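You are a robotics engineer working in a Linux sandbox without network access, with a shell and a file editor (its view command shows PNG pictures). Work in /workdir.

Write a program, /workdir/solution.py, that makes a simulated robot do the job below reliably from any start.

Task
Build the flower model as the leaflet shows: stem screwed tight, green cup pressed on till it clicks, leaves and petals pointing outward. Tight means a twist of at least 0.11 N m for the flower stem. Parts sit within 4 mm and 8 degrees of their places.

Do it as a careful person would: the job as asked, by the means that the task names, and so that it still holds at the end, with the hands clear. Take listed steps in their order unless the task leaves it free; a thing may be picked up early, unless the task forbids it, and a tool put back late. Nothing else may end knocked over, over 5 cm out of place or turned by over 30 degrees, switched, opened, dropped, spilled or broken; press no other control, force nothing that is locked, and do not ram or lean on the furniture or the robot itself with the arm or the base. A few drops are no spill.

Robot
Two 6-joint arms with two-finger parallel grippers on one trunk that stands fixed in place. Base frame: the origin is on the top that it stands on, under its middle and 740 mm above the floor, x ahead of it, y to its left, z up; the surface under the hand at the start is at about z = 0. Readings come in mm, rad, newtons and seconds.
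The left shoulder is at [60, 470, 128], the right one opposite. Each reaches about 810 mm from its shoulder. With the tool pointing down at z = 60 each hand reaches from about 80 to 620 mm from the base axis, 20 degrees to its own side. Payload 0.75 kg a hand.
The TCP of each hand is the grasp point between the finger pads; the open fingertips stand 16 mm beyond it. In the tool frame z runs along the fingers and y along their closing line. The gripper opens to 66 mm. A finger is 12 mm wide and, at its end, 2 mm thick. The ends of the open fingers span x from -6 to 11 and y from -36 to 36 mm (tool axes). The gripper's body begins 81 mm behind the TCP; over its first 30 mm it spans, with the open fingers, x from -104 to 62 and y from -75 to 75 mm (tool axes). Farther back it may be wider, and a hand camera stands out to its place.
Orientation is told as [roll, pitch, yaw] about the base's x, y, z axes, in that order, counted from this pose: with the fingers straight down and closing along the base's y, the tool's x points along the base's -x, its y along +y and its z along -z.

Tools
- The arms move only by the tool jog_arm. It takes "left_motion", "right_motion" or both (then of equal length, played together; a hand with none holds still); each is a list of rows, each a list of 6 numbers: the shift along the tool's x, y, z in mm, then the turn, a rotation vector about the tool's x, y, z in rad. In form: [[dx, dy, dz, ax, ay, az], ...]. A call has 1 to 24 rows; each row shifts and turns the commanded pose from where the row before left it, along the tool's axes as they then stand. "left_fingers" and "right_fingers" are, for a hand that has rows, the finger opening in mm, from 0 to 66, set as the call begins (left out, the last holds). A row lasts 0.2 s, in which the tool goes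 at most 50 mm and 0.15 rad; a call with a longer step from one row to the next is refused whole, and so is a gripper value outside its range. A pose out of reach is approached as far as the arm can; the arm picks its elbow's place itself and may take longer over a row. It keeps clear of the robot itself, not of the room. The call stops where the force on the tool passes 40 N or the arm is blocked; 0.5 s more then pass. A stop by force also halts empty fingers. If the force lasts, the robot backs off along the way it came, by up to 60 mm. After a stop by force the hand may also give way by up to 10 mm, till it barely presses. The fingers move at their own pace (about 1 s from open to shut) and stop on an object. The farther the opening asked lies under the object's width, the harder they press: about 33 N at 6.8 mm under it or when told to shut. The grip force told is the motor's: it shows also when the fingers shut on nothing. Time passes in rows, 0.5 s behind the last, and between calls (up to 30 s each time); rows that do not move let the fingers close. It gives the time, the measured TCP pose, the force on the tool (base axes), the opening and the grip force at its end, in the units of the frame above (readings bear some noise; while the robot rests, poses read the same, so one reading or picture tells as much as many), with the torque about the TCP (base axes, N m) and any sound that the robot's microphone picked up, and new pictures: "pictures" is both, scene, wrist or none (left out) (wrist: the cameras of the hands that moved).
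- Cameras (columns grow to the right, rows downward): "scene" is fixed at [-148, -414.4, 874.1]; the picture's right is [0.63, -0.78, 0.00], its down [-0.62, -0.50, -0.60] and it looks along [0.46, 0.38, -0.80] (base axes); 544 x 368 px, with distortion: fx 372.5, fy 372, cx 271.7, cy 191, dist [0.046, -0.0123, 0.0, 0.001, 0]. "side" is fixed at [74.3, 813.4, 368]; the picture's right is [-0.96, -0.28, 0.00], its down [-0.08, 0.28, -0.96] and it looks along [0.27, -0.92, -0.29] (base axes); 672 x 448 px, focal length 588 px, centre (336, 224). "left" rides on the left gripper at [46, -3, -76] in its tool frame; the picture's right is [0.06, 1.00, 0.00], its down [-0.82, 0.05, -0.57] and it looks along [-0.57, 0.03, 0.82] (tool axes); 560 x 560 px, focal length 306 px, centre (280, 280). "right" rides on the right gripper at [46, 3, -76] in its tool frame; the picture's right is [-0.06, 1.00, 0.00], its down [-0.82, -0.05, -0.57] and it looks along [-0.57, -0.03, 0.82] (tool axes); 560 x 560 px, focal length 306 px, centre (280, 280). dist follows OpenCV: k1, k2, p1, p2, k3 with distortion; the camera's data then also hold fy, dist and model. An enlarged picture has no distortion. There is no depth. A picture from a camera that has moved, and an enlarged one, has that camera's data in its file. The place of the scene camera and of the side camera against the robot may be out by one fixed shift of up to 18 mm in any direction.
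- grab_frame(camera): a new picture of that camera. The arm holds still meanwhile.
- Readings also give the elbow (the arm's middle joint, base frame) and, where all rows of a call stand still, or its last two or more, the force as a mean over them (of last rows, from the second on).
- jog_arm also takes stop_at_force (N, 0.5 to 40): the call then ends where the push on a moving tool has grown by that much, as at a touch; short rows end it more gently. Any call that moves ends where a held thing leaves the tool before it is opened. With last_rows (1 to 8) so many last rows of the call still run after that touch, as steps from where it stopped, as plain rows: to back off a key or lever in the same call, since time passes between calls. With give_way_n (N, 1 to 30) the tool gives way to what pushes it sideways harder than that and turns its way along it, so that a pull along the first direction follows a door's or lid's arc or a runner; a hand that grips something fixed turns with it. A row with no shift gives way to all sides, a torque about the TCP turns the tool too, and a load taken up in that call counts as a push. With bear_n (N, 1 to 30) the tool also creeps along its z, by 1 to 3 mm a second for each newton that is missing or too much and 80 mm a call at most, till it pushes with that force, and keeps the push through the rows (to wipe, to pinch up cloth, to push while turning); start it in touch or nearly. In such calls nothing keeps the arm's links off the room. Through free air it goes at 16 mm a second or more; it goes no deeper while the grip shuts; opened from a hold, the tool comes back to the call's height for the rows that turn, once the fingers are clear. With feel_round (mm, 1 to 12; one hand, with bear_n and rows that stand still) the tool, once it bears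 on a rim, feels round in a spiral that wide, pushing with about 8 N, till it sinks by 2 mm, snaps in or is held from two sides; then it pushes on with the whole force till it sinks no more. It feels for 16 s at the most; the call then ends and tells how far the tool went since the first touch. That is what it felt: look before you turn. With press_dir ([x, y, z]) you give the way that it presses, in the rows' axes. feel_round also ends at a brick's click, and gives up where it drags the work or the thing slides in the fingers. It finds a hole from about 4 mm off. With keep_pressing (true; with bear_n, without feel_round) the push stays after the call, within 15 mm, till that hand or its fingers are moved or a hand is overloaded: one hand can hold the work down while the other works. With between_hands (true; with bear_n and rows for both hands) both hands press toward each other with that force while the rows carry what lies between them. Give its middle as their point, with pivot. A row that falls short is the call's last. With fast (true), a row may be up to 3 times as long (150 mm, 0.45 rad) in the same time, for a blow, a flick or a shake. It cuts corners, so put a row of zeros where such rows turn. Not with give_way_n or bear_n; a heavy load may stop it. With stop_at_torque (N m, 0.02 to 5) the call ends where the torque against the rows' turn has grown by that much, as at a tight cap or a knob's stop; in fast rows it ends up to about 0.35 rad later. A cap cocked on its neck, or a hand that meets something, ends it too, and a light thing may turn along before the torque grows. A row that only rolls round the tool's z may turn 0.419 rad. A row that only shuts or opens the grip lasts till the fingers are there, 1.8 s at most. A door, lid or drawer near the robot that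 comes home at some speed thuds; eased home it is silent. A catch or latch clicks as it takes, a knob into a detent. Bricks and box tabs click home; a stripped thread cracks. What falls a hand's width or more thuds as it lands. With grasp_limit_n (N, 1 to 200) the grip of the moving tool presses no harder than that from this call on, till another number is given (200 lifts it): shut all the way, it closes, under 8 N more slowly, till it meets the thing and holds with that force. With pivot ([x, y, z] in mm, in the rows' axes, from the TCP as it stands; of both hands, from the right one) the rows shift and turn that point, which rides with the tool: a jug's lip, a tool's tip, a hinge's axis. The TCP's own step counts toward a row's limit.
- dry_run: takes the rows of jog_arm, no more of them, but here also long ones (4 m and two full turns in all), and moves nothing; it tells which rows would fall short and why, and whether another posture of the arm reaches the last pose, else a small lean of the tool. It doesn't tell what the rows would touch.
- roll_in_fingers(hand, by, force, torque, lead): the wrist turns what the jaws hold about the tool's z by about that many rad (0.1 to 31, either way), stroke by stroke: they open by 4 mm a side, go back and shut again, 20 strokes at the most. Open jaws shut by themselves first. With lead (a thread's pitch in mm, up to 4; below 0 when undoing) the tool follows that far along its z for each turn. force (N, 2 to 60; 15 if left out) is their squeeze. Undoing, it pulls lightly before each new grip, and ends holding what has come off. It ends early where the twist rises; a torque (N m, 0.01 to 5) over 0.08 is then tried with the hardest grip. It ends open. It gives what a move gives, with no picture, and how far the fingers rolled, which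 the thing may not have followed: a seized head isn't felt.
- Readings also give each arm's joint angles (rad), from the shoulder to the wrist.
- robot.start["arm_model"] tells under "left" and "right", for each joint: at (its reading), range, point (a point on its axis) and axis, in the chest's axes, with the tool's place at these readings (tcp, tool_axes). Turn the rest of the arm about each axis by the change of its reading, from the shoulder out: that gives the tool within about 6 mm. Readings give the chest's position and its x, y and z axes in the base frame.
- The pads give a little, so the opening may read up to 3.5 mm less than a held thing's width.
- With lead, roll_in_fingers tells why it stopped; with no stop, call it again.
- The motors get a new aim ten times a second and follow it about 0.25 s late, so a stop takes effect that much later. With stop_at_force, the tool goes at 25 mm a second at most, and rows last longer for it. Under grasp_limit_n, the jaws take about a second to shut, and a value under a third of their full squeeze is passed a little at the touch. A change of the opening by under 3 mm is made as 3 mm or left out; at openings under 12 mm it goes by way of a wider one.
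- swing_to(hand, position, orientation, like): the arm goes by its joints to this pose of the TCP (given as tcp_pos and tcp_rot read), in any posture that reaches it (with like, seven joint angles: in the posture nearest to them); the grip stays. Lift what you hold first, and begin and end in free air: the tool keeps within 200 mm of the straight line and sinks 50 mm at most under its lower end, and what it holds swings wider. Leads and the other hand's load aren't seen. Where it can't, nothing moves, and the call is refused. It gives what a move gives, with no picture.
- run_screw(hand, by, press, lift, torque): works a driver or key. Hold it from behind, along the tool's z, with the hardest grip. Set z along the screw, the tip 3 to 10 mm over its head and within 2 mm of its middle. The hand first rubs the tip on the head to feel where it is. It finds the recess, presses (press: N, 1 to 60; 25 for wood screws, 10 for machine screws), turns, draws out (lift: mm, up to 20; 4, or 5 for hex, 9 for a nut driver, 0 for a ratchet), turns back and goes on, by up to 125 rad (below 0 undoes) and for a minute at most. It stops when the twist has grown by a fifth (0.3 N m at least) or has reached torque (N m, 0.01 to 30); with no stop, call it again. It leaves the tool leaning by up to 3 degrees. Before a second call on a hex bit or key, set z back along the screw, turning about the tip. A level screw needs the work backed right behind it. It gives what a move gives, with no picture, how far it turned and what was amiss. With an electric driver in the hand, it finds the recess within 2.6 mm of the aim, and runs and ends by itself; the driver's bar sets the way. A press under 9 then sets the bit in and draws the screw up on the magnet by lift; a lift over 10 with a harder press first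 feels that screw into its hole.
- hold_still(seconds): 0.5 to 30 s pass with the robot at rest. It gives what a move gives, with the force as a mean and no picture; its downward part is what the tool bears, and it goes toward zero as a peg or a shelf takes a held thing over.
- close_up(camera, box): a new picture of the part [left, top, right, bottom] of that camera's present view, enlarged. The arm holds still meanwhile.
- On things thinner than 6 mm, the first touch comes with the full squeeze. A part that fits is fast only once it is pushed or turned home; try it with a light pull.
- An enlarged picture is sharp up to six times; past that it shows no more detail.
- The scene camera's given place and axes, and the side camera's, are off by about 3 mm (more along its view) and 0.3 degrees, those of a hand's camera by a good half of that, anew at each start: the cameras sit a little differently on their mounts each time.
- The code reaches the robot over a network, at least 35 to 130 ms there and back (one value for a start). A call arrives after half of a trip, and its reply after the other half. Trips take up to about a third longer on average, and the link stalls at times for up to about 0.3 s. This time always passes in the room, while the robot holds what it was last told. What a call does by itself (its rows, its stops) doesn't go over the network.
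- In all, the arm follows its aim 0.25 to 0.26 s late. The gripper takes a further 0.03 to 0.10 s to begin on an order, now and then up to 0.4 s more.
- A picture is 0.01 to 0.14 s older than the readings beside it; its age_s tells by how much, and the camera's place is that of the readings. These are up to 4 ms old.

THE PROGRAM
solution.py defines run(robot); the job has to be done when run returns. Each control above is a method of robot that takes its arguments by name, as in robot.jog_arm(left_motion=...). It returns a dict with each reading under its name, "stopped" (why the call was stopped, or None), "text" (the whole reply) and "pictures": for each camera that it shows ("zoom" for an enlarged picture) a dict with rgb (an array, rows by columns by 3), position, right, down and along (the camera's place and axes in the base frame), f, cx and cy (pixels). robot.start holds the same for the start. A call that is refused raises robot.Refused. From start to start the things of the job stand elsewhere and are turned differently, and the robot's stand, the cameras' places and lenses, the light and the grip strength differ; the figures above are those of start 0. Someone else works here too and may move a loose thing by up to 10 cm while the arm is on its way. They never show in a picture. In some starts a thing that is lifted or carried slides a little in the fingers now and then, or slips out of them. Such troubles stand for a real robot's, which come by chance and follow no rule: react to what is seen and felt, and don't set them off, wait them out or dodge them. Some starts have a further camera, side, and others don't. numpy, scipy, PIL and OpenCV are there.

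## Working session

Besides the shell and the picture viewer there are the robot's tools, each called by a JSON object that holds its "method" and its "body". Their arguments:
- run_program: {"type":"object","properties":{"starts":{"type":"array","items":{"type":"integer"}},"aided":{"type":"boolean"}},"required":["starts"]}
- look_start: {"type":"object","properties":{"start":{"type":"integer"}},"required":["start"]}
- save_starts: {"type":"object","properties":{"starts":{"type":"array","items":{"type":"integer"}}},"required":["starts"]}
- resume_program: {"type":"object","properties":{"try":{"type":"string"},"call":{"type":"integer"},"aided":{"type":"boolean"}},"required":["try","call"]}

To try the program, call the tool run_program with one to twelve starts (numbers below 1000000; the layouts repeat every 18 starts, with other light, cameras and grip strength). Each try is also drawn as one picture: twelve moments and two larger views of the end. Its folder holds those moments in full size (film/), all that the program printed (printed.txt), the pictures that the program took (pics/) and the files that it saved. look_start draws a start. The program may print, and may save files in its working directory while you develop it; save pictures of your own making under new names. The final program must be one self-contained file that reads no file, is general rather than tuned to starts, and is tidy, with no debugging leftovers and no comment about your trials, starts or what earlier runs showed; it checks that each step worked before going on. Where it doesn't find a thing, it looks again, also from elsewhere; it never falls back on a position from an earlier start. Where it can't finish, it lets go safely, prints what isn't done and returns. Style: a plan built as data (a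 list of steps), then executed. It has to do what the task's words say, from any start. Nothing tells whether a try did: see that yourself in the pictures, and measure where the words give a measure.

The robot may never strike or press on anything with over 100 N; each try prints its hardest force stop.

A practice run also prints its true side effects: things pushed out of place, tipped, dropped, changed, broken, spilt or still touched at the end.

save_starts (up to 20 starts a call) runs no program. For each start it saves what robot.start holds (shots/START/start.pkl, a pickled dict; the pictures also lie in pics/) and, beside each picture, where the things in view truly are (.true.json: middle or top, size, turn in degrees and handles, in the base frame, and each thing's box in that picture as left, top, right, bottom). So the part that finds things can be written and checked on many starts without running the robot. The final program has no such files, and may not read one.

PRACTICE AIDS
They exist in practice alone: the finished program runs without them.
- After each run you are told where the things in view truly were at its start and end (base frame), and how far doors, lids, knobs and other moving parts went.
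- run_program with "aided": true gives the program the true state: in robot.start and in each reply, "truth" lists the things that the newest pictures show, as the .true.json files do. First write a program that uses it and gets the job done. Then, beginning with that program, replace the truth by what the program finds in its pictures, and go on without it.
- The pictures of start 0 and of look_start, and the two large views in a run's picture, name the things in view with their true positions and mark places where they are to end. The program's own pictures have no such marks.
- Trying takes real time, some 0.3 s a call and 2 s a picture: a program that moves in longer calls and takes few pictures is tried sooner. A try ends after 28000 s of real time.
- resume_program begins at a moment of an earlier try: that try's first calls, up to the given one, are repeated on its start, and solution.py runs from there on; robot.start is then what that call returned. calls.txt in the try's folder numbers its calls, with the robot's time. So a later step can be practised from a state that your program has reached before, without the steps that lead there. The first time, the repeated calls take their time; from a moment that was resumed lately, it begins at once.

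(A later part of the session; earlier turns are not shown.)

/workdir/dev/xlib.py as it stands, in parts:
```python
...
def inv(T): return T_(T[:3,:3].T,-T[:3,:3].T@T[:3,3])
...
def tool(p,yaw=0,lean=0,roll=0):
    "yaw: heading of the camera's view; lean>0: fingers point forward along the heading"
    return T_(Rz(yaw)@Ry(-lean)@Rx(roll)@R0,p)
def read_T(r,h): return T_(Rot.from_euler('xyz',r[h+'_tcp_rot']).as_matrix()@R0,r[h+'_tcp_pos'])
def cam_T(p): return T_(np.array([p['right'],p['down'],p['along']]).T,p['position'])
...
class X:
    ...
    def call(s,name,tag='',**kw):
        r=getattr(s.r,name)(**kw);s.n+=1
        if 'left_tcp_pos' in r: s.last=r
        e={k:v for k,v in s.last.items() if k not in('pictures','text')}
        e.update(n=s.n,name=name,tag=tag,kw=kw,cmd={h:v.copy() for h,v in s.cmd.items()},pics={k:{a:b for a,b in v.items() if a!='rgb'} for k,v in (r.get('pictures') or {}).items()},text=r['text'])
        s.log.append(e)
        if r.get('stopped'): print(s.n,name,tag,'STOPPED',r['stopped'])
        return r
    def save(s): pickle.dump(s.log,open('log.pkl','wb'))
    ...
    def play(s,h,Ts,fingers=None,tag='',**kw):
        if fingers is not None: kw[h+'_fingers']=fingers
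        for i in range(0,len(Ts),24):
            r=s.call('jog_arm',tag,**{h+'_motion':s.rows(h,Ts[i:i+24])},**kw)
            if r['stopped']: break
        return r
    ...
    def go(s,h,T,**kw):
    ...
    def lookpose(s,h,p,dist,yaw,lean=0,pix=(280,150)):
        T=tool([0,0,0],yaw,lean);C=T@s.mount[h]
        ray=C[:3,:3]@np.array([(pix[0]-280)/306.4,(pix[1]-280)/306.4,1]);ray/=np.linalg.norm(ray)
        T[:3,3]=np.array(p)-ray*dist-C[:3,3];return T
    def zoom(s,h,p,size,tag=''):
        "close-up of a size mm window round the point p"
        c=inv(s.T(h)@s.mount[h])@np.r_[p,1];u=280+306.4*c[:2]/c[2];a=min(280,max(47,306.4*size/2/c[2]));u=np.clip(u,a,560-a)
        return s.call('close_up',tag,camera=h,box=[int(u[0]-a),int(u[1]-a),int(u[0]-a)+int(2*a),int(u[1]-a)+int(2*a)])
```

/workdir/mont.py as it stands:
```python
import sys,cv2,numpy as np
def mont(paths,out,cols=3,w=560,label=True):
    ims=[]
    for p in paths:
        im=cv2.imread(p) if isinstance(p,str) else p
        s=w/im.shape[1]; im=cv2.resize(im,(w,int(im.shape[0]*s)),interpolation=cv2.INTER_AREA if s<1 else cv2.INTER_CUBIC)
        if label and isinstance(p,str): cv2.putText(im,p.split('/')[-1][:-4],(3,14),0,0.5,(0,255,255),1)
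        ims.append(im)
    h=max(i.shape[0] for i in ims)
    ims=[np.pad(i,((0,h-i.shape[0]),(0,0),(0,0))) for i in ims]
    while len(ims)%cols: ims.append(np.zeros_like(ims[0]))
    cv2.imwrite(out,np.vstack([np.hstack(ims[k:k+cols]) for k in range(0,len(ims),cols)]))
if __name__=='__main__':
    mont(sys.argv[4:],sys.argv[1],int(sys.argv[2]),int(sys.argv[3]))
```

View /workdir/v/a.png

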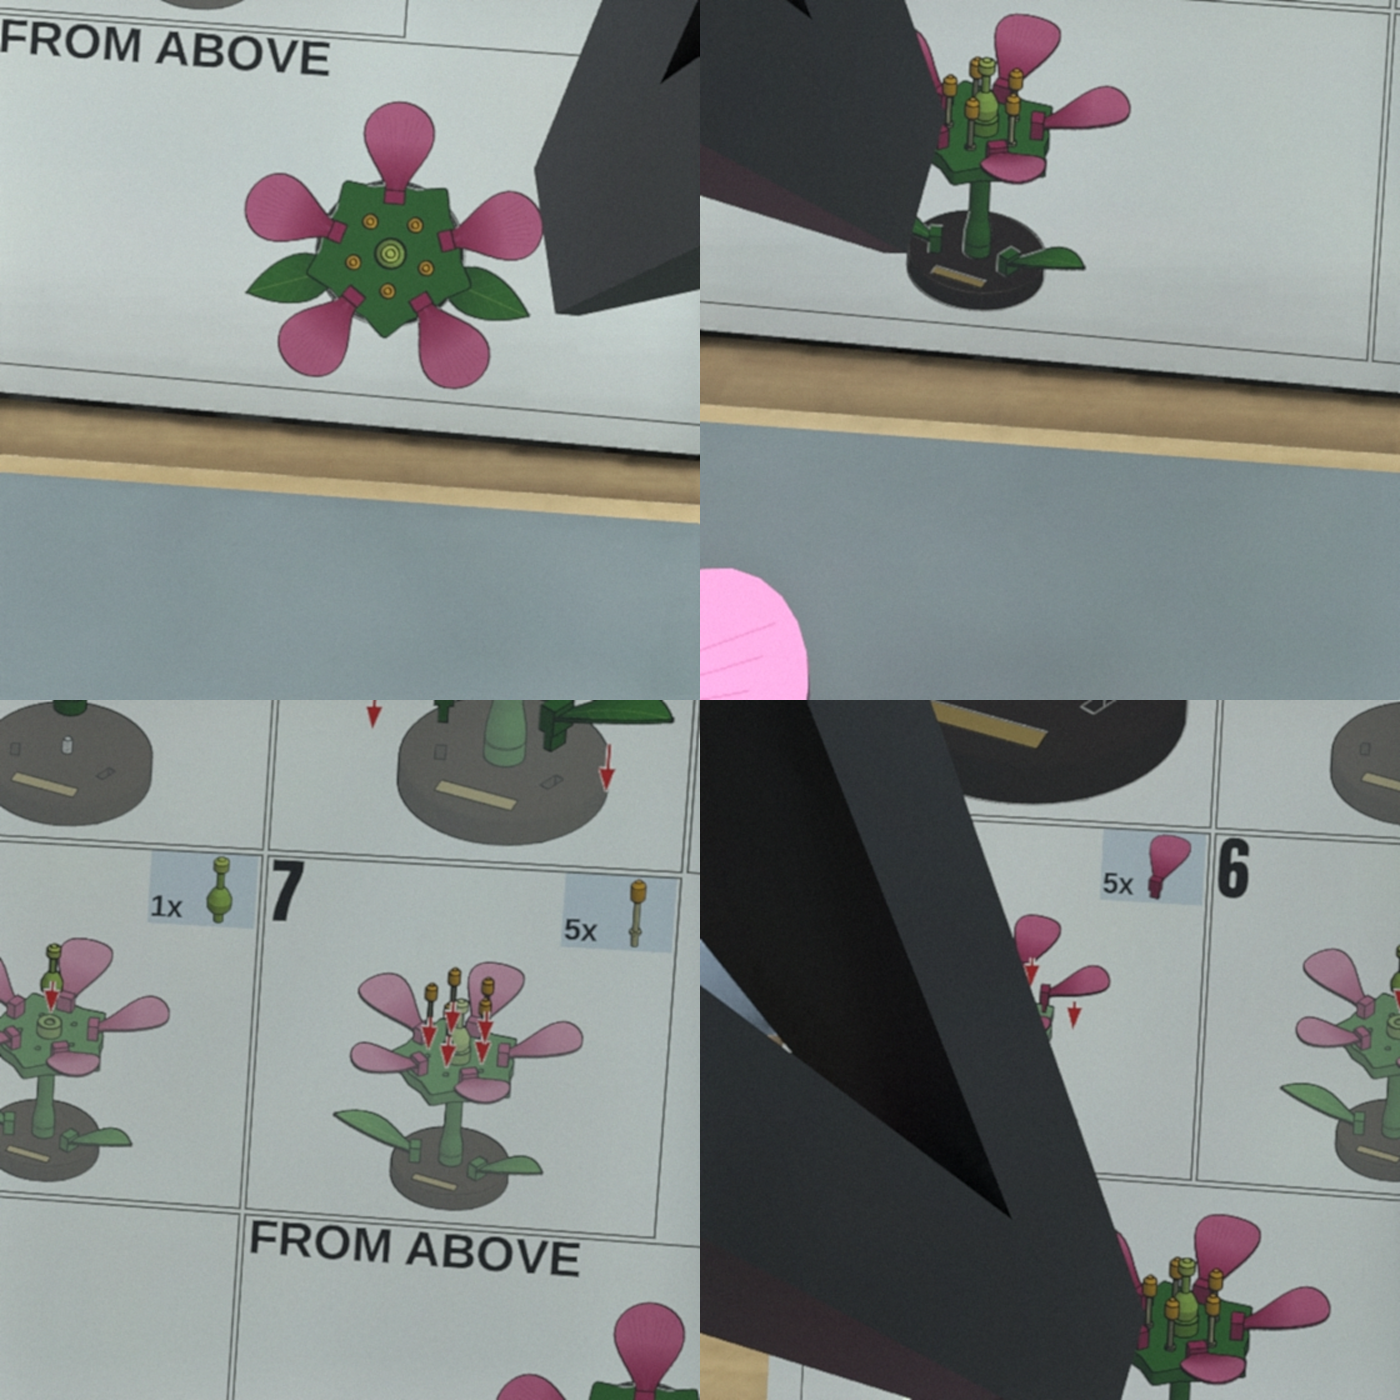

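View /workdir/v/b.png

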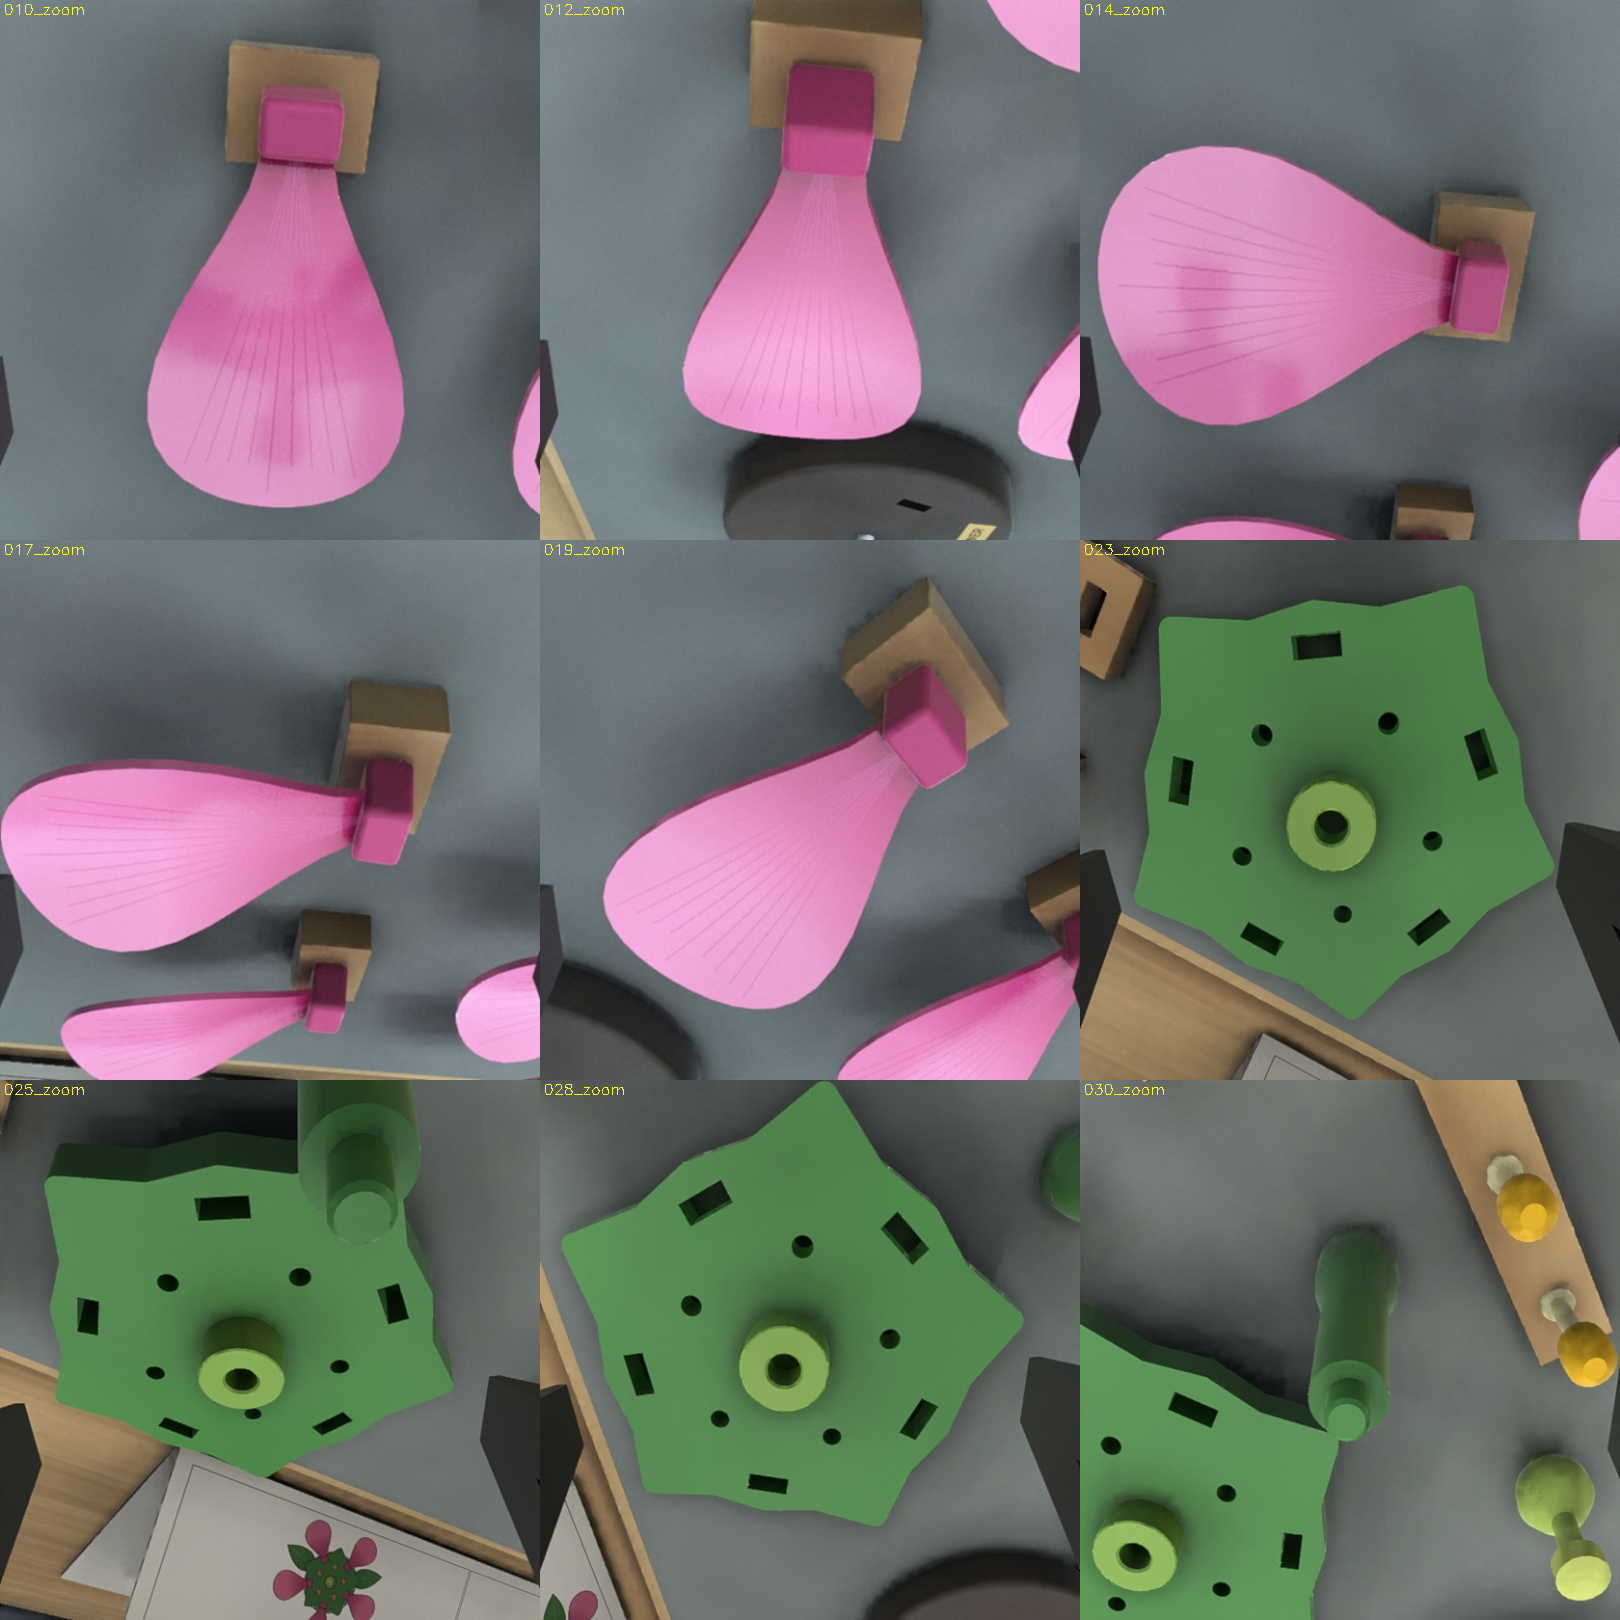

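View /workdir/v/c.png

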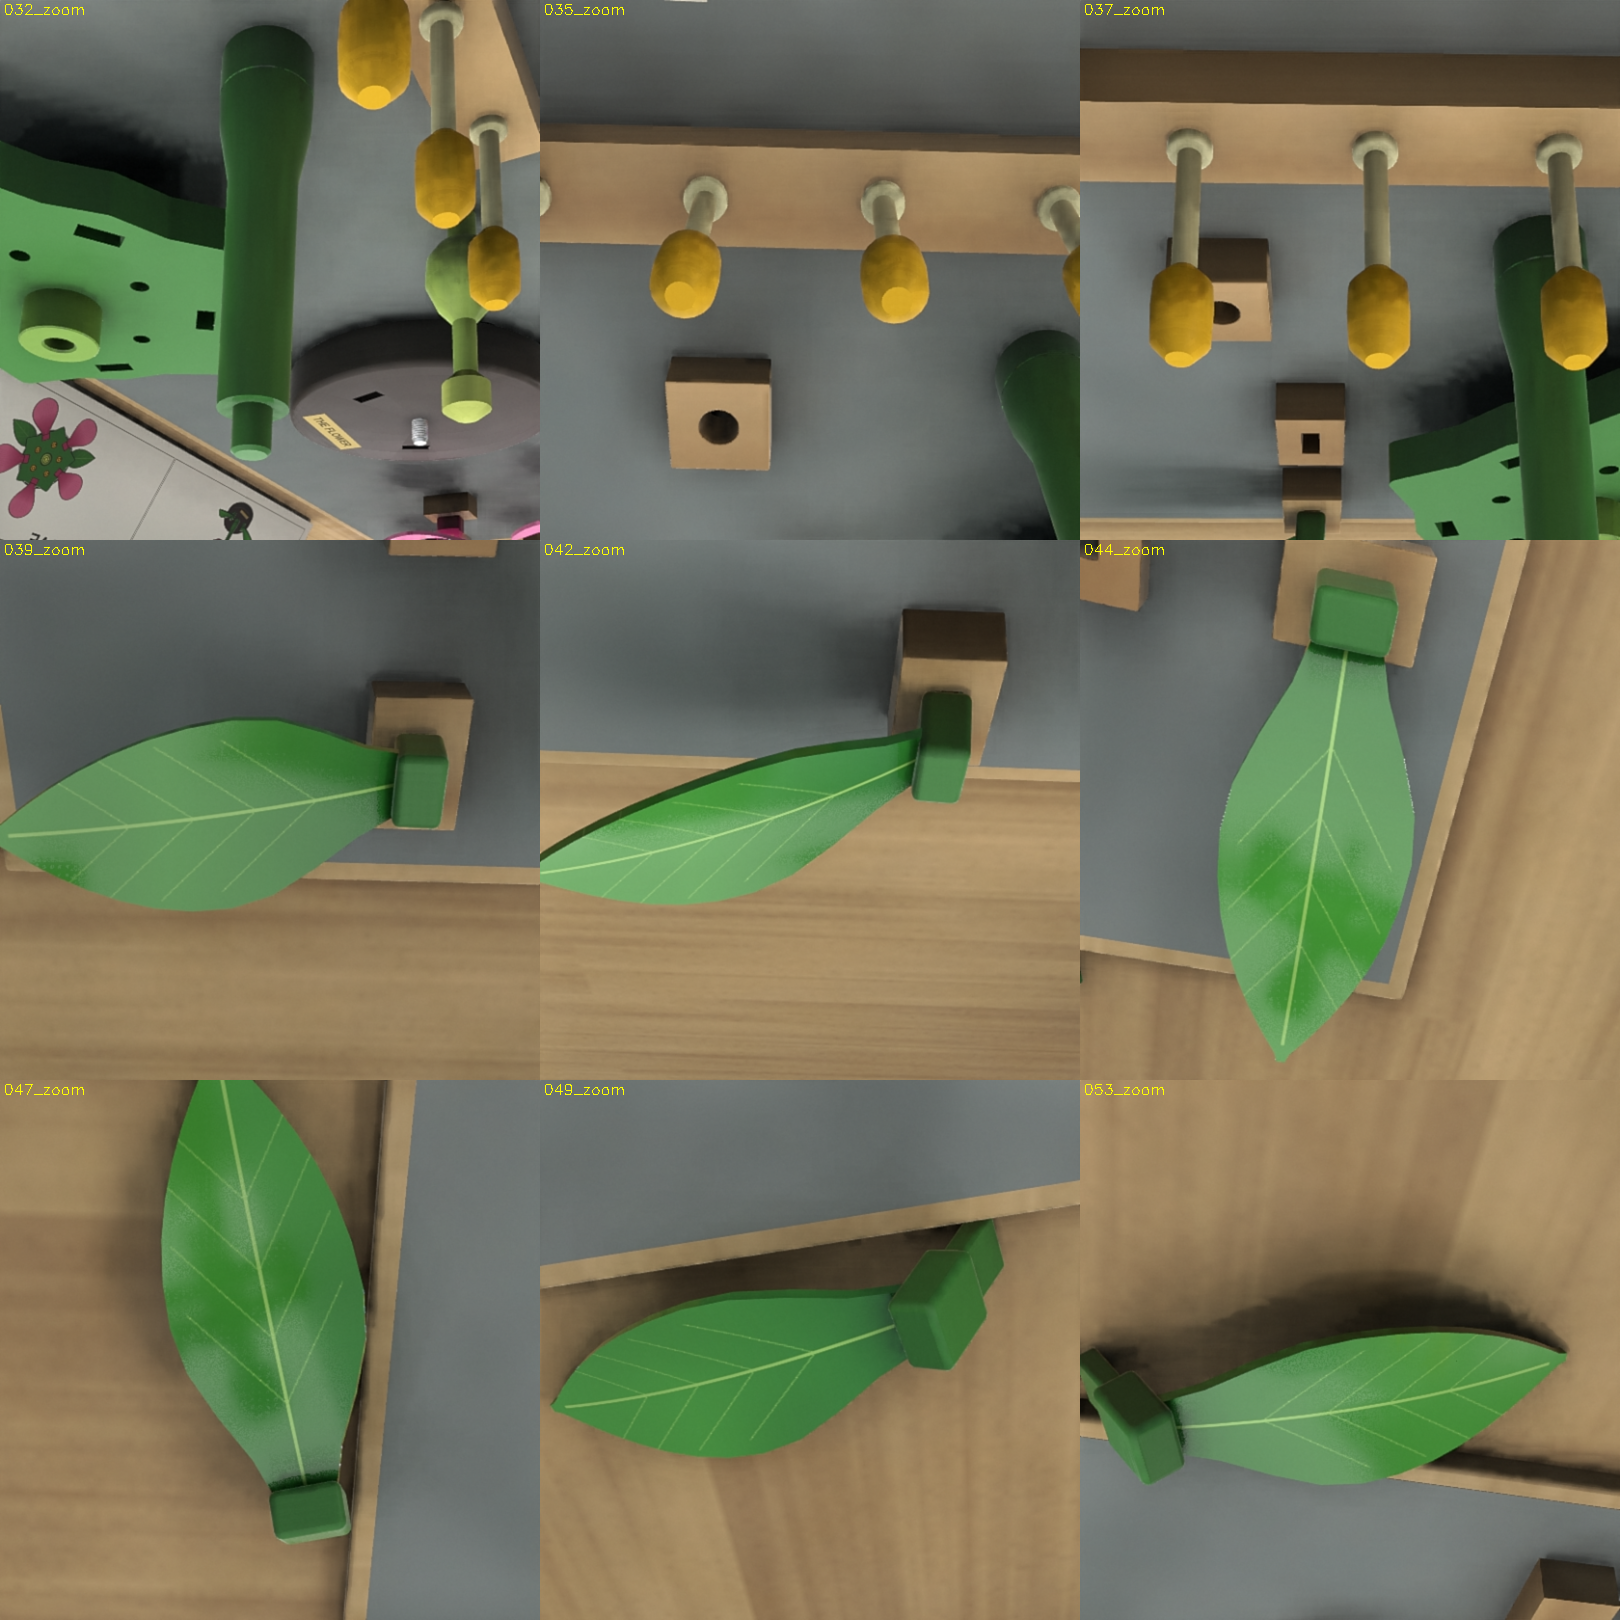

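```bash
cd /workdir; cat > dev/cupm.py <<'EOF'
import sys; sys.path.insert(0,'/workdir/dev')
from xlib import *
import json
from scipy.optimize import least_squares
def load(p):
    j=json.load(open(p[:-4]+'.json'));j['rgb']=cv2.imread(p)[...,::-1].copy();return j
P=[load(f'runs/003_start0/pics/0{n}_zoom.png') for n in(23,28,25)]
for p in P:
    im=p['rgb'].astype(float);g=cv2.GaussianBlur(im[...,1],(0,0),0.7)
    top=np.median(g[(im[...,1]>im[...,0]*1.4)&(g>90)])
    m=(g<top*0.68).astype(np.uint8)
    cs,_=cv2.findContours(m,cv2.RETR_LIST,cv2.CHAIN_APPROX_NONE)
    C=cam_T(p);out=[]
    for c in cs:
        a=cv2.contourArea(c)
        if not 100<a<2500: continue
        u=c[:,0].astype(float)+0.5
        ray=np.c_[(u[:,0]-p['cx'])/p['f'],(u[:,1]-p['cy'])/p['f'],np.ones(len(u))]@C[:3,:3].T
        W=C[:3,3]+ray*((45-C[2,3])/ray[:,2])[:,None]
        r=cv2.minAreaRect(W[:,:2].astype(np.float32));out.append(r)
    c0=np.mean([r[0] for r in out if max(r[1])<9],0)
    print('centre',c0,top)
    for r in out:
        d=np.array(r[0])-c0;print('  r %.1f ang %.1f size %.1f %.1f'%(np.hypot(*d),np.degrees(np.arctan2(d[1],d[0])),*r[1]))
    m=((im[...,1]>im[...,0]*1.25)&(g>top*0.7)).astype(np.uint8)
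    c=max(cv2.findContours(m,cv2.RETR_EXTERNAL,cv2.CHAIN_APPROX_NONE)[0],key=cv2.contourArea)
    u=cv2.approxPolyDP(c,1.5,True)[:,0]+0.5
    ray=np.c_[(u[:,0]-p['cx'])/p['f'],(u[:,1]-p['cy'])/p['f'],np.ones(len(u))]@C[:3,:3].T
    W=C[:3,3]+ray*((45-C[2,3])/ray[:,2])[:,None];d=W[:,:2]-c0
    print([(round(float(np.hypot(*e)),1),round(float(np.degrees(np.arctan2(e[1],e[0]))%72),1)) for e in d])
EOF
python3 dev/cupm.py
python3 - <<'EOF'
import pickle,numpy as np,sys,cv2
sys.path.insert(0,'/workdir/dev');sys.path.insert(0,'/workdir')
from xlib import *
from mont import mont
ims=[]
for i in range(18):
    s=pickle.load(open(f'/workdir/shots/{i}/start.pkl','rb'))
    o=[]
    for h in('left','right'):
        M=inv(read_T(s,h))@cam_T(s['pictures'][h]);im=s['pictures'][h]['rgb']
        o+=[M[:3,3].round(1),M[:3,2].round(3),np.median(im[300:330,20:60].reshape(-1,3),0)]
        ims.append(im[150:330,100:460,::-1].copy())
    print(i,*o)
mont(ims[:24],'/workdir/v/a.png',4,360)
EOF
```

```text
centre [ 404.49226685 -199.00909729] 126.8794837882618
  r 94.3 ang 15.7 size 22.9 53.1
  r 87.0 ang 26.0 size 69.2 3.8
  r 51.1 ang -4.2 size 14.6 6.6
  r 51.5 ang 67.8 size 6.7 14.6
  r 34.2 ang 31.9 size 6.1 6.2
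  r 64.5 ang 74.7 size 7.0 65.4
  r 34.3 ang -40.3 size 6.4 6.4
  r 34.3 ang 103.6 size 6.4 6.3
  r 3.6 ang 14.2 size 11.0 11.1
  r 6.6 ang -145.4 size 22.2 34.0
  r 51.3 ang -76.2 size 14.7 6.7
  r 51.5 ang 139.6 size 14.9 6.8
  r 34.2 ang -112.2 size 6.5 6.3
  r 34.3 ang 175.8 size 6.6 6.4
  r 51.4 ang -148.2 size 6.8 14.8
  r 94.6 ang -103.2 size 6.6 14.4
[(77.4, 31.1), (77.3, 32.5), (76.1, 34.2), (63.2, 49.1), (63.5, 68.3), (62.8, 13.3), (76.7, 30.3), (77.0, 31.3), (76.8, 33.1), (62.8, 50.1), (63.5, 67.8), (63.2, 14.5), (75.2, 29.1), (76.6, 31.6), (75.4, 34.0), (62.7, 49.4), (63.1, 67.6), (62.3, 12.8), (75.9, 29.8), (76.5, 32.8), (63.1, 49.5), (63.8, 67.5), (63.3, 13.6), (76.6, 29.6), (77.5, 31.9), (76.6, 33.8), (63.3, 49.6), (63.9, 67.9), (63.4, 14.2), (76.2, 29.3)]
centre [ 406.70578003 -195.88065186] 134.57425271734377
  r 153.9 ang 34.7 size 15.2 8.7
  r 144.9 ang 38.2 size 19.5 10.8
  r 51.7 ang 67.5 size 6.8 14.8
  r 34.6 ang 103.2 size 6.5 6.5
  r 34.2 ang 31.3 size 6.0 6.2
  r 51.9 ang 139.0 size 14.8 6.8
  r 5.8 ang 64.4 size 11.0 10.8
  r 51.1 ang -4.9 size 14.8 6.6
  r 66.9 ang 158.0 size 42.6 4.7
  r 34.3 ang 175.1 size 6.5 6.6
  r 8.9 ang -124.6 size 18.7 31.2
  r 34.3 ang -41.1 size 6.5 6.4
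  r 34.3 ang -112.2 size 6.4 6.2
  r 51.4 ang -148.4 size 6.7 14.9
  r 51.6 ang -76.7 size 14.6 6.7
[(77.0, 32.7), (63.4, 49.3), (63.6, 66.8), (62.9, 12.4), (75.8, 28.8), (76.7, 30.9), (76.1, 32.5), (62.5, 49.2), (63.0, 66.4), (62.4, 12.8), (74.7, 28.3), (76.7, 31.3), (76.0, 33.3), (63.0, 49.6), (64.0, 67.2), (63.8, 13.7), (77.0, 28.9), (78.3, 30.9), (77.4, 33.3), (64.1, 48.8), (64.3, 67.3), (63.6, 13.3), (76.4, 28.8), (77.5, 30.3), (77.5, 32.0), (73.9, 35.9), (62.9, 49.8), (63.5, 67.4), (63.4, 14.3), (76.3, 29.6), (77.1, 31.0)]
centre [ 402.12265625 -204.70429382] 134.96118628591984
  r 244.0 ang -5.7 size 23.3 42.6
  r 124.0 ang -4.7 size 13.0 131.0
  r 48.0 ang -5.8 size 14.4 6.2
  r 50.9 ang 66.7 size 6.7 14.0
  r 33.1 ang 31.1 size 5.4 6.1
  r 14.9 ang 22.3 size 10.4 10.8
  r 32.6 ang -43.0 size 6.1 6.1
  r 33.8 ang 101.4 size 5.9 6.4
  r 50.0 ang -78.6 size 13.9 6.4
  r 49.8 ang 136.9 size 14.6 6.6
  r 33.7 ang -113.1 size 6.4 6.0
  r 32.4 ang 174.5 size 6.1 6.6
  r 49.6 ang -148.3 size 6.6 14.6
[(85.4, 33.4), (82.3, 31.1), (81.3, 32.7), (80.6, 32.2), (79.8, 32.6), (79.9, 31.8), (79.2, 32.3), (78.8, 31.1), (78.0, 31.1), (77.1, 29.9), (76.4, 30.0), (76.1, 30.7), (75.5, 30.1), (72.7, 29.3), (67.6, 25.4), (67.0, 27.6), (66.0, 26.8), (64.8, 27.0), (64.3, 29.4), (62.9, 31.8), (60.5, 33.9), (56.1, 35.2), (57.0, 36.4), (55.5, 37.7), (63.5, 42.2), (67.0, 45.2), (68.6, 45.7), (69.0, 45.4), (69.8, 46.3), (70.9, 46.0), (71.1, 46.7), (72.1, 46.7), (72.2, 47.7), (67.8, 48.8), (67.4, 49.3), (81.9, 52.4), (61.3, 47.9), (60.7, 48.2), (60.1, 49.5), (61.3, 67.7), (61.2, 13.0), (72.2, 26.8), (75.5, 30.4), (75.5, 31.7), (74.8, 32.8), (61.8, 47.8), (61.6, 63.5), (61.3, 67.7), (60.1, 10.1), (69.9, 25.5), (71.8, 28.4), (70.1, 31.6), (58.3, 46.9), (59.1, 66.7), (58.9, 13.0), (72.1, 29.1),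 (73.9, 32.5), (61.4, 49.5), (62.9, 68.3), (63.2, 13.1), (76.8, 28.1), (76.9, 30.0), (74.7, 32.6), (62.5, 46.4), (61.6, 66.3), (60.4, 10.8), (67.4, 22.6), (73.7, 24.1), (78.0, 26.7)]
0 [ 46.6  -2.9 -75.4] [-0.574  0.034  0.818] [42. 44. 46.] [ 47.    2.7 -76.2] [-0.574 -0.036  0.818] [39. 38. 36.]
1 [ 46.1  -2.6 -75.7] [-0.573  0.034  0.819] [27. 26. 24.] [ 46.2   3.4 -76. ] [-0.573 -0.036  0.819] [48. 44. 39.]
2 [ 46.1  -2.9 -75.7] [-0.574  0.035  0.818] [38. 36. 34.] [ 46.2   3.2 -76. ] [-0.575 -0.033  0.818] [38. 39. 39.]
3 [ 46.6  -2.7 -75.6] [-0.574  0.034  0.818] [31. 32. 33.] [ 47.1   2.6 -76. ] [-0.575 -0.035  0.818] [27. 30. 32.]
4 [ 46.9  -2.8 -75.5] [-0.575  0.034  0.818] [28. 29. 29.] [ 46.5   2.  -76.1] [-0.574 -0.035  0.818] [26. 27. 26.]
5 [ 46.4  -3.3 -75.7] [-0.574  0.034  0.818] [29. 29. 29.] [ 46.1   1.8 -76. ] [-0.574 -0.035  0.818] [32. 32. 32.]
6 [ 46.4  -2.7 -75.7] [-0.574  0.034  0.818] [37. 34. 33.] [ 46.5   3.  -76.2] [-0.575 -0.034  0.817] [31. 31. 31.]
7 [ 46.3  -2.8 -75.7] [-0.574  0.036  0.818] [43. 41. 37.] [ 47.2   2.1 -76.2] [-0.575 -0.033  0.818] [40. 39. 35.]
8 [ 46.4  -2.4 -75.5] [-0.573  0.035  0.819] [36. 35. 34.] [ 46.1   3.4 -76.1] [-0.574 -0.035  0.818] [32. 33. 33.]
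9 [ 46.2  -2.9 -75.8] [-0.574  0.035  0.818] [27. 26. 27.] [ 46.2   2.5 -76.1] [-0.574 -0.034  0.818] [29. 31. 31.]
10 [ 46.6  -2.9 -75.9] [-0.574  0.034  0.818] [39. 38. 38.] [ 47.    2.8 -76.2] [-0.574 -0.035  0.818] [39. 41. 42.]
11 [ 46.7  -3.2 -75.3] [-0.575  0.035  0.818] [31. 30. 29.] [ 46.2   2.  -76.2] [-0.574 -0.034  0.818] [25. 26. 25.]
12 [ 46.4  -2.9 -75.7] [-0.573  0.035  0.819] [36. 36. 37.] [ 46.7   2.3 -76.1] [-0.572 -0.035  0.819] [39. 38. 40.]
13 [ 46.2  -2.6 -75.8] [-0.574  0.035  0.818] [36. 35. 35.] [ 46.5   3.2 -76.2] [-0.574 -0.035  0.818] [29. 31. 31.]
14 [ 46.5  -2.7 -75.6] [-0.574  0.034  0.818] [38. 38. 37.] [ 46.4   3.3 -75.9] [-0.574 -0.035  0.818] [50. 49. 46.]
15 [ 46.6  -2.9 -75.8] [-0.573  0.035  0.819] [37. 37. 39.] [ 46.8   2.9 -76.3] [-0.574 -0.035  0.818] [42. 41. 40.]
16 [ 46.6  -2.3 -75.7] [-0.573  0.034  0.819] [32. 30. 28.] [ 47.2   3.1 -76. ] [-0.573 -0.035  0.819] [46. 43. 41.]
17 [ 46.4  -2.6 -75.8] [-0.574  0.034  0.818] [38. 35. 33.] [ 47.2   3.2 -75.9] [-0.574 -0.035  0.818] [34. 32. 30.]
```

View /workdir/v/a.png

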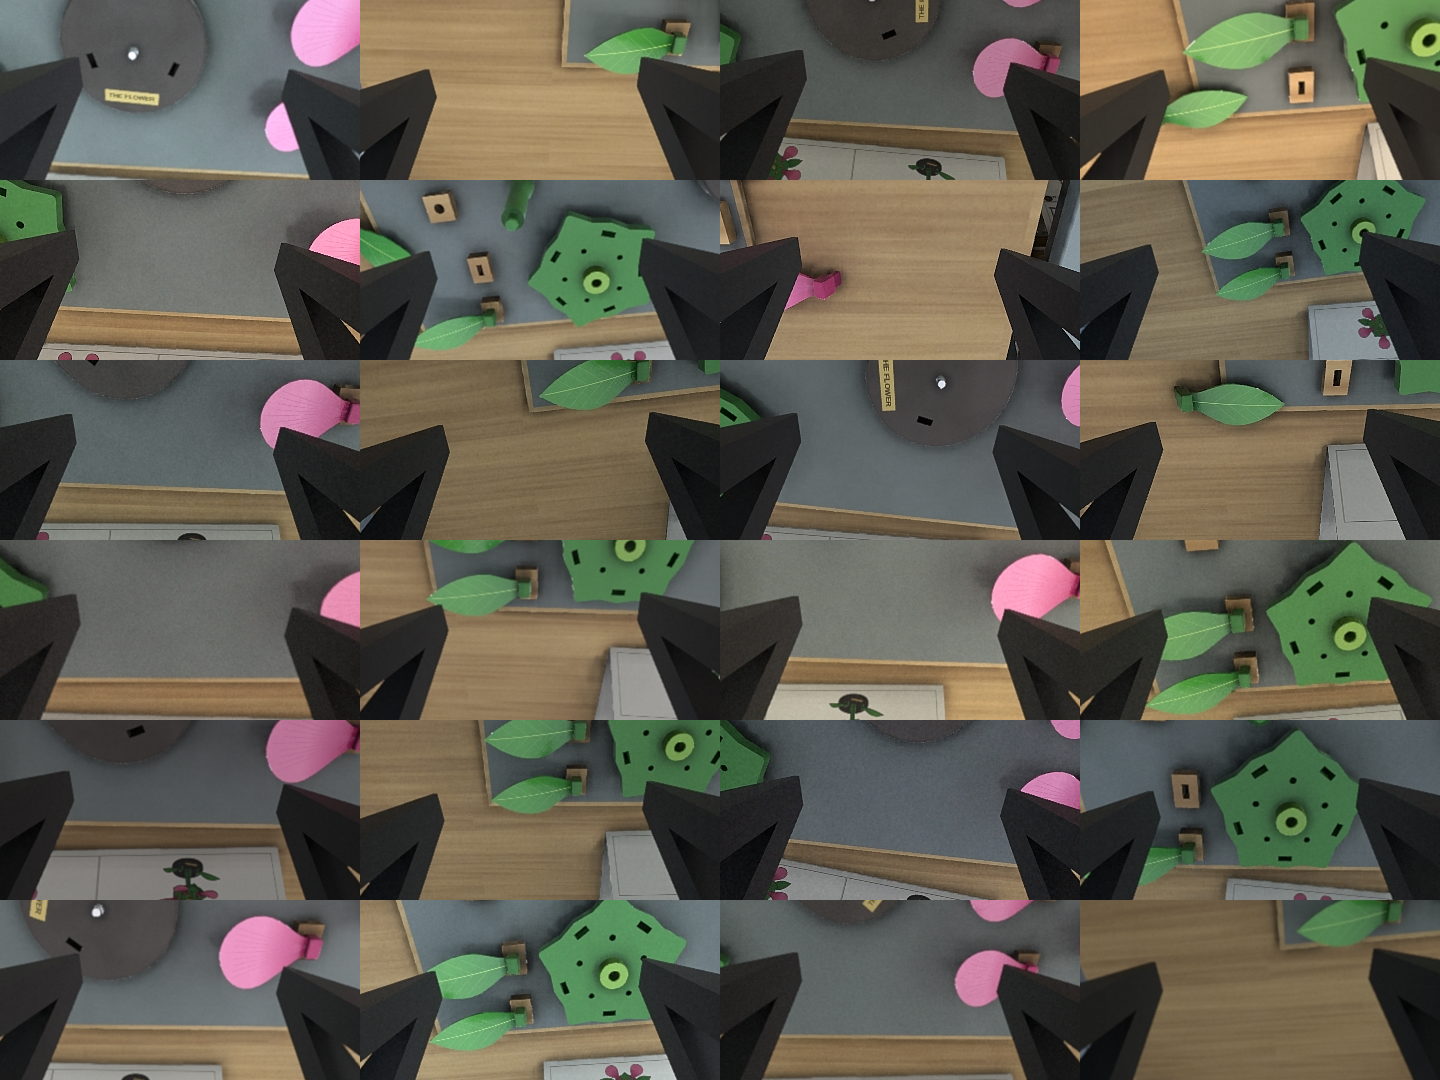

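```bash
cd /workdir; cat > solution.py <<'EOF'
import sys; sys.path.insert(0,'/workdir/dev')
from xlib import *
D=np.pi/180
def run(robot):
    x=X(robot)
    tr=robot.start['truth']
    def get(n): return [t for t in tr if n in t['name']]
    S=robot.start['pictures']['side'];C=inv(cam_T(S))
    h='left'
    for g in (66,40,15,0):
        x.play(h,[x.cmd[h]]*6,fingers=g,pictures='wrist',tag='finger')
        x.call('close_up','finger',camera=h,box=[140,130,420,410])
    x.go(h,tool([330,330,260],0,0),fingers=66)
    for t in get('base')+get('cup')+get('stem')+get('pistil')+get('stamen')[:1]+get('leaf')+get('petal')[3:]:
        c=C@np.r_[t['centre'],1];u=np.array([S['cx'],S['cy']])+S['f']*c[:2]/c[2]
        if 60<u[0]<610 and 40<u[1]<408: x.call('close_up','side '+t['name'],camera='side',box=[int(u[0])-57,int(u[1])-38,int(u[0])+57,int(u[1])+38])
    for h,ts in (('left',[t for t in get('petal') if t['tilt']>10]),('right',get('pistil'))):
        for t in ts:
            P=t['centre'];b=np.array(P)-x.kin[h].pt[0];a=np.arctan2(b[1],b[0])
            for yaw,lean in((0,-15),(100,20),(-100,20),(0,35)):
                T=x.lookpose(h,P,200,a+yaw*D,lean*D,(280,180));T[2,3]=max(T[2,3],140)
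                if x.go(h,T,pictures='wrist'): x.zoom(h,P,125 if h=='left' else 110,tag=t['name'])
    x.go('right',tool([300,-330,260],0,0))
    rng=np.random.default_rng(0)
    for h,P in (('right',get('cup')[0]['centre']),('left',get('base')[0]['centre'])):
        b=np.array(P)-x.kin[h].pt[0];a=np.arctan2(b[1],b[0]);k=0
        while k<22:
            T=x.lookpose(h,P,rng.uniform(210,300),a+rng.uniform(-2.8,2.8),rng.uniform(-25,25)*D,(280,170))
            if T[2,3]<160 or T[0,3]>440: continue
            if x.go(h,T): x.play(h,[x.cmd[h]]*2,pictures='wrist',tag='calib');k+=1
        x.go(h,tool([300,330 if h=='left' else -330,260],0,0))
    x.save()
EOF
```

```text
(no output)
```

{"method": "run_program", "body": {"starts": [7,13], "aided": true}}

```text
start 7: the program ran to its end; ended at 229 s after 138 calls; force stops 0; side effects: none; picture: runs/004_start7/film.png
truly, at the start (base frame, mm): flower model base middle [271.0, -22.0, 26.0], turned -19.0 degrees; model petal middle [194.0, 219.0, 8.0], turned -5.0 degrees; model petal middle [345.0, 284.0, 35.0], turned -90.0 degrees; model petal middle [496.0, 319.0, 5.0], turned 106.0 degrees; model petal middle [300.0, 164.0, 35.0], turned -90.0 degrees; model petal middle [390.0, 164.0, 35.0], turned -90.0 degrees; model leaf middle [460.0, -340.0, 41.0], turned -90.0 degrees; model leaf middle [395.0, -340.0, 41.0], turned -90.0 degrees; model stamen middle [253.0, -195.0, 44.0], turned -90.0 degrees; model stamen middle [253.0, -237.0, 44.0], turned -90.0 degrees; model stamen middle [253.0, -279.0, 44.0], turned -90.0 degrees; model stamen middle [253.0, -321.0, 44.0], turned -90.0 degrees; model stamen middle [253.0, -363.0, 44.0], turned -90.0 degrees; model pistil middle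 [220.0, -485.0, 11.0], turned -174.0 degrees; flower stem middle [305.0, -230.0, 67.0], turned -90.0 degrees; sepal cup middle [400.0, -195.0, 34.0], turned -90.0 degrees
truly, at the end (base frame, mm): flower model base middle [271.0, -22.0, 26.0], turned -19.0 degrees; model petal middle [194.0, 219.0, 8.0], turned -5.0 degrees; model petal middle [345.0, 284.0, 35.0], turned -90.0 degrees; model petal middle [496.0, 319.0, 5.0], turned 106.0 degrees; model petal middle [300.0, 164.0, 35.0], turned -90.0 degrees; model petal middle [390.0, 164.0, 35.0], turned -90.0 degrees; model leaf middle [460.0, -340.0, 41.0], turned -90.0 degrees; model leaf middle [395.0, -340.0, 41.0], turned -90.0 degrees; model stamen middle [253.0, -195.0, 44.0], turned -90.0 degrees; model stamen middle [253.0, -237.0, 44.0], turned -90.0 degrees; model stamen middle [253.0, -279.0, 44.0], turned -90.0 degrees; model stamen middle [253.0, -321.0, 44.0], turned -90.0 degrees; model stamen middle [253.0, -363.0, 44.0], turned -90.0 degrees; model pistil middle [220.0, -485.0, 11.0], turned -174.0 degrees; flower stem middle [305.0, -230.0, 67.0], turned -90.0 degrees; sepal cup middle [400.0, -195.0, 34.0], turned -90.0 degrees
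row 2 (right hand): the arm was blocked (upper arm on something outside); the commanded pose is now the measured one
unreachable right [ 426. -132.  225.] [ 0.78  0.77  0.4  -0.1   2.14  2.66] 11.113094690837567
89 jog_arm  STOPPED stopped in row 8 (right hand): the arm was blocked (upper arm on something outside); the commanded pose is now the measured one
unreachable left [342. -33. 223.] [ 1.01  1.    0.03  0.16  2.2  -2.23] 46.53851064760886
unreachable left [ 269. -128.  200.] [ 1.28  1.1   0.03 -0.13  2.2   2.75] 100.1020904659817
unreachable left [274. -40. 225.] [ 1.18  0.97  0.1  -0.03  2.2  -0.11] 34.75162059972205
unreachable left [256. -31. 202.] [ 1.28  1.    0.03 -0.25  2.16 -1.38] 6.466706859271209
unreachable left [237. -36. 229.] [ 1.35  0.97  0.03 -0.38  2.18 -1.56] 10.8787797958489
unreachable left [275. -29. 225.] [1.14 0.98 0.03 0.07 2.2  0.35] 21.752747267206537
unreachable left [242. -45. 185.] [ 1.27  0.88  0.33 -0.11  1.97  1.84] 2.2696757282420634
unreachable left [366. -30. 214.] [ 0.94  1.03  0.05  0.25  2.2  -2.19] 55.03065267000095
unreachable left [269. -83. 185.] [ 1.24  0.88  0.43 -0.09  2.02  2.72] 62.2650766770592
unreachable left [268. -21. 231.] [1.17 0.76 0.44 0.01 2.05 0.06] 19.352213100478192
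unreachable left [253. -42. 240.] [ 1.29  0.97  0.03 -0.26  2.2  -1.05] 26.85521639141848
unreachable left [223. -57. 223.] [ 1.32  0.97  0.03 -0.16  2.17  1.82] 21.912520884254235
unreachable left [247. -95. 224.] [ 1.29  0.85  0.37 -0.12  2.05  2.47] 68.68334284748553
unreachable left [241. -38. 227.] [ 1.34  0.97  0.03 -0.35  2.2  -1.44] 17.376576047187022
unreachable left [300. -23. 210.] [1.03 0.95 0.15 0.29 2.16 1.2 ] 26.50232619526133
unreachable left [261. -47. 186.] [ 1.21  0.99  0.1  -0.04  2.08  2.33] 12.39433067117777
unreachable left [357. -49. 174.] [ 0.97  1.12  0.03  0.26  2.2  -2.38] 62.892882057140454
unreachable left [317. -66. 192.] [ 1.1   1.05  0.08  0.07  2.2  -2.8 ] 65.38092511850068
unreachable left [270. -25. 240.] [1.14 0.92 0.11 0.08 2.2  0.52] 24.709619038837257
unreachable left [295. -28. 168.] [1.06 0.9  0.4  0.21 2.01 0.93] 18.713882742505902
unreachable left [261. -61. 163.] [ 1.28  1.03  0.18 -0.21  2.18 -0.61] 49.44988338477541
unreachable left [280. -50. 207.] [ 1.17  1.04  0.03 -0.    2.2  -0.02] 37.556282150380255
unreachable left [265. -72. 160.] [ 1.25  1.11  0.03 -0.13  2.2   2.62] 47.70336156278262
unreachable left [242. -43. 192.] [ 1.26  0.95  0.16 -0.1   2.06  1.81] 3.502552035689149

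start 13: the program ran to its end; ended at 257 s after 149 calls; force stops 0; side effects: none; picture: runs/004_start13/film.png
truly, at the start (base frame, mm): flower model base middle [269.0, 67.0, 26.0], turned -57.0 degrees; model petal middle [128.0, 280.0, 4.0], turned -149.0 degrees; model petal middle [274.0, 429.0, 15.0], turned -137.0 degrees; model petal middle [489.0, 372.0, 8.0], turned 178.0 degrees; model petal middle [291.0, 245.0, 35.0], turned -89.0 degrees; model petal middle [381.0, 247.0, 35.0], turned -89.0 degrees; model leaf middle [459.0, -257.0, 41.0], turned -89.0 degrees; model leaf middle [394.0, -258.0, 41.0], turned -89.0 degrees; model stamen middle [249.0, -114.0, 44.0], turned -89.0 degrees; model stamen middle [250.0, -156.0, 44.0], turned -89.0 degrees; model stamen middle [251.0, -198.0, 44.0], turned -89.0 degrees; model stamen middle [251.0, -240.0, 44.0], turned -89.0 degrees; model stamen middle [252.0, -282.0, 44.0], turned -89.0 degrees; model pistil middle [196.0, -65.0, 47.0], turned -143.0 degrees; flower stem middle [302.0, -149.0, 67.0], turned -89.0 degrees; sepal cup middle [396.0, -112.0, 34.0], turned -89.0 degrees
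truly, at the end (base frame, mm): flower model base middle [269.0, 67.0, 26.0], turned -57.0 degrees; model petal middle [128.0, 280.0, 4.0], turned -149.0 degrees; model petal middle [274.0, 429.0, 15.0], turned -137.0 degrees; model petal middle [489.0, 372.0, 8.0], turned 178.0 degrees; model petal middle [291.0, 245.0, 35.0], turned -89.0 degrees; model petal middle [381.0, 247.0, 35.0], turned -89.0 degrees; model leaf middle [459.0, -257.0, 41.0], turned -89.0 degrees; model leaf middle [394.0, -258.0, 41.0], turned -89.0 degrees; model stamen middle [249.0, -114.0, 44.0], turned -89.0 degrees; model stamen middle [250.0, -156.0, 44.0], turned -89.0 degrees; model stamen middle [251.0, -198.0, 44.0], turned -89.0 degrees; model stamen middle [251.0, -240.0, 44.0], turned -89.0 degrees; model stamen middle [252.0, -282.0, 44.0], turned -89.0 degrees; model pistil middle [196.0, -65.0, 47.0], turned -143.0 degrees; flower stem middle [302.0, -149.0, 67.0], turned -89.0 degrees; sepal cup middle [396.0, -112.0, 34.0], turned -89.0 degrees
unreachable right [413. -45. 225.] [ 0.91  0.99  0.04 -0.1   2.2   2.65] 24.045126457033078
unreachable right [438. -94. 180.] [0.73 1.06 0.07 0.17 2.2  0.44] 25.50896858129004
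unreachable right [ 429. -104.  219.] [0.72 0.81 0.4  0.18 2.07 0.6 ] 21.691023520328333
unreachable left [274. -39. 200.] [ 1.22  1.06  0.03 -0.15  2.2   2.73] 38.10254352954764
unreachable left [364.  65. 214.] [ 0.84  0.84  0.33  0.27  2.15 -2.21] 19.209109680451764
unreachable left [271.   6. 185.] [ 1.18  0.97  0.15 -0.11  2.2   2.69] 1.3192568888532463
```

```bash
cd /workdir; cat > dev/lg.py <<'EOF'
import sys; sys.path.insert(0,'/workdir/dev');sys.path.insert(0,'/workdir')
from xlib import *
import json,glob
from mont import mont
np.set_printoptions(precision=2,suppress=True,linewidth=170)
def load(p):
    j=json.load(open(p[:-4]+'.json'));j['rgb']=cv2.imread(p)[...,::-1].copy();j['path']=p;return j
def getlog(run):
    L=pickle.load(open(f'/workdir/runs/{run}/log.pkl','rb'))
    for e in L:
        e['files']={k:f"/workdir/runs/{run}/pics/{e['n']:03d}_{k}.png" for k in e['pics']}
    return L
EOF
python3 - <<'EOF'
import sys; sys.path.insert(0,'/workdir/dev')
from lg import *
L=getlog('004_start7')
for e in L:
    if e['stopped'] and e['name']=='jog_arm': print(e['n'],e['right_tcp_pos'],e['right_joint angles'],e['right_elbow'])
L2=getlog('004_start13')
Z=[e['files']['zoom'] for e in L if 'zoom' in e['files'] and e['tag'].startswith('side')]
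mont(Z[:6],'v/a.png',3,540)
Z=[e['files']['zoom'] for e in L+L2 if 'zoom' in e['files'] and e['tag'].startswith('model')]
print(len(Z))
mont(Z[:25],'v/b.png',5,320)
mont([e['files']['zoom'] for e in L if 'zoom' in e['files'] and e['tag']=='finger'],'v/c.png',4,400)
EOF
```

```text
46 [150.7, -476.8, 159.3] [0.55, -1.424, 0.0, 2.642, -0.271, 1.496, 0.771] [-186.1, -621.0, 231.0]
89 [228.1, -407.2, 140.0] [0.784, -1.058, 0.0, 2.724, -0.464, 0.977, 0.555] [-104.1, -634.0, 327.1][ WARN:0@0.191] global loadsave.cpp:275 findDecoder imread_('/workdir/runs/004_start7/pics/010_zoom.png'): can't open/read file: check file path/integrity
Traceback (most recent call last):
  File "<stdin>", line 8, in <module>
  File "/workdir/mont.py", line 6, in mont
    s=w/im.shape[1]; im=cv2.resize(im,(w,int(im.shape[0]*s)),interpolation=cv2.INTER_AREA if s<1 else cv2.INTER_CUBIC)
        ^^^^^^^^
AttributeError: 'NoneType' object has no attribute 'shape'
```

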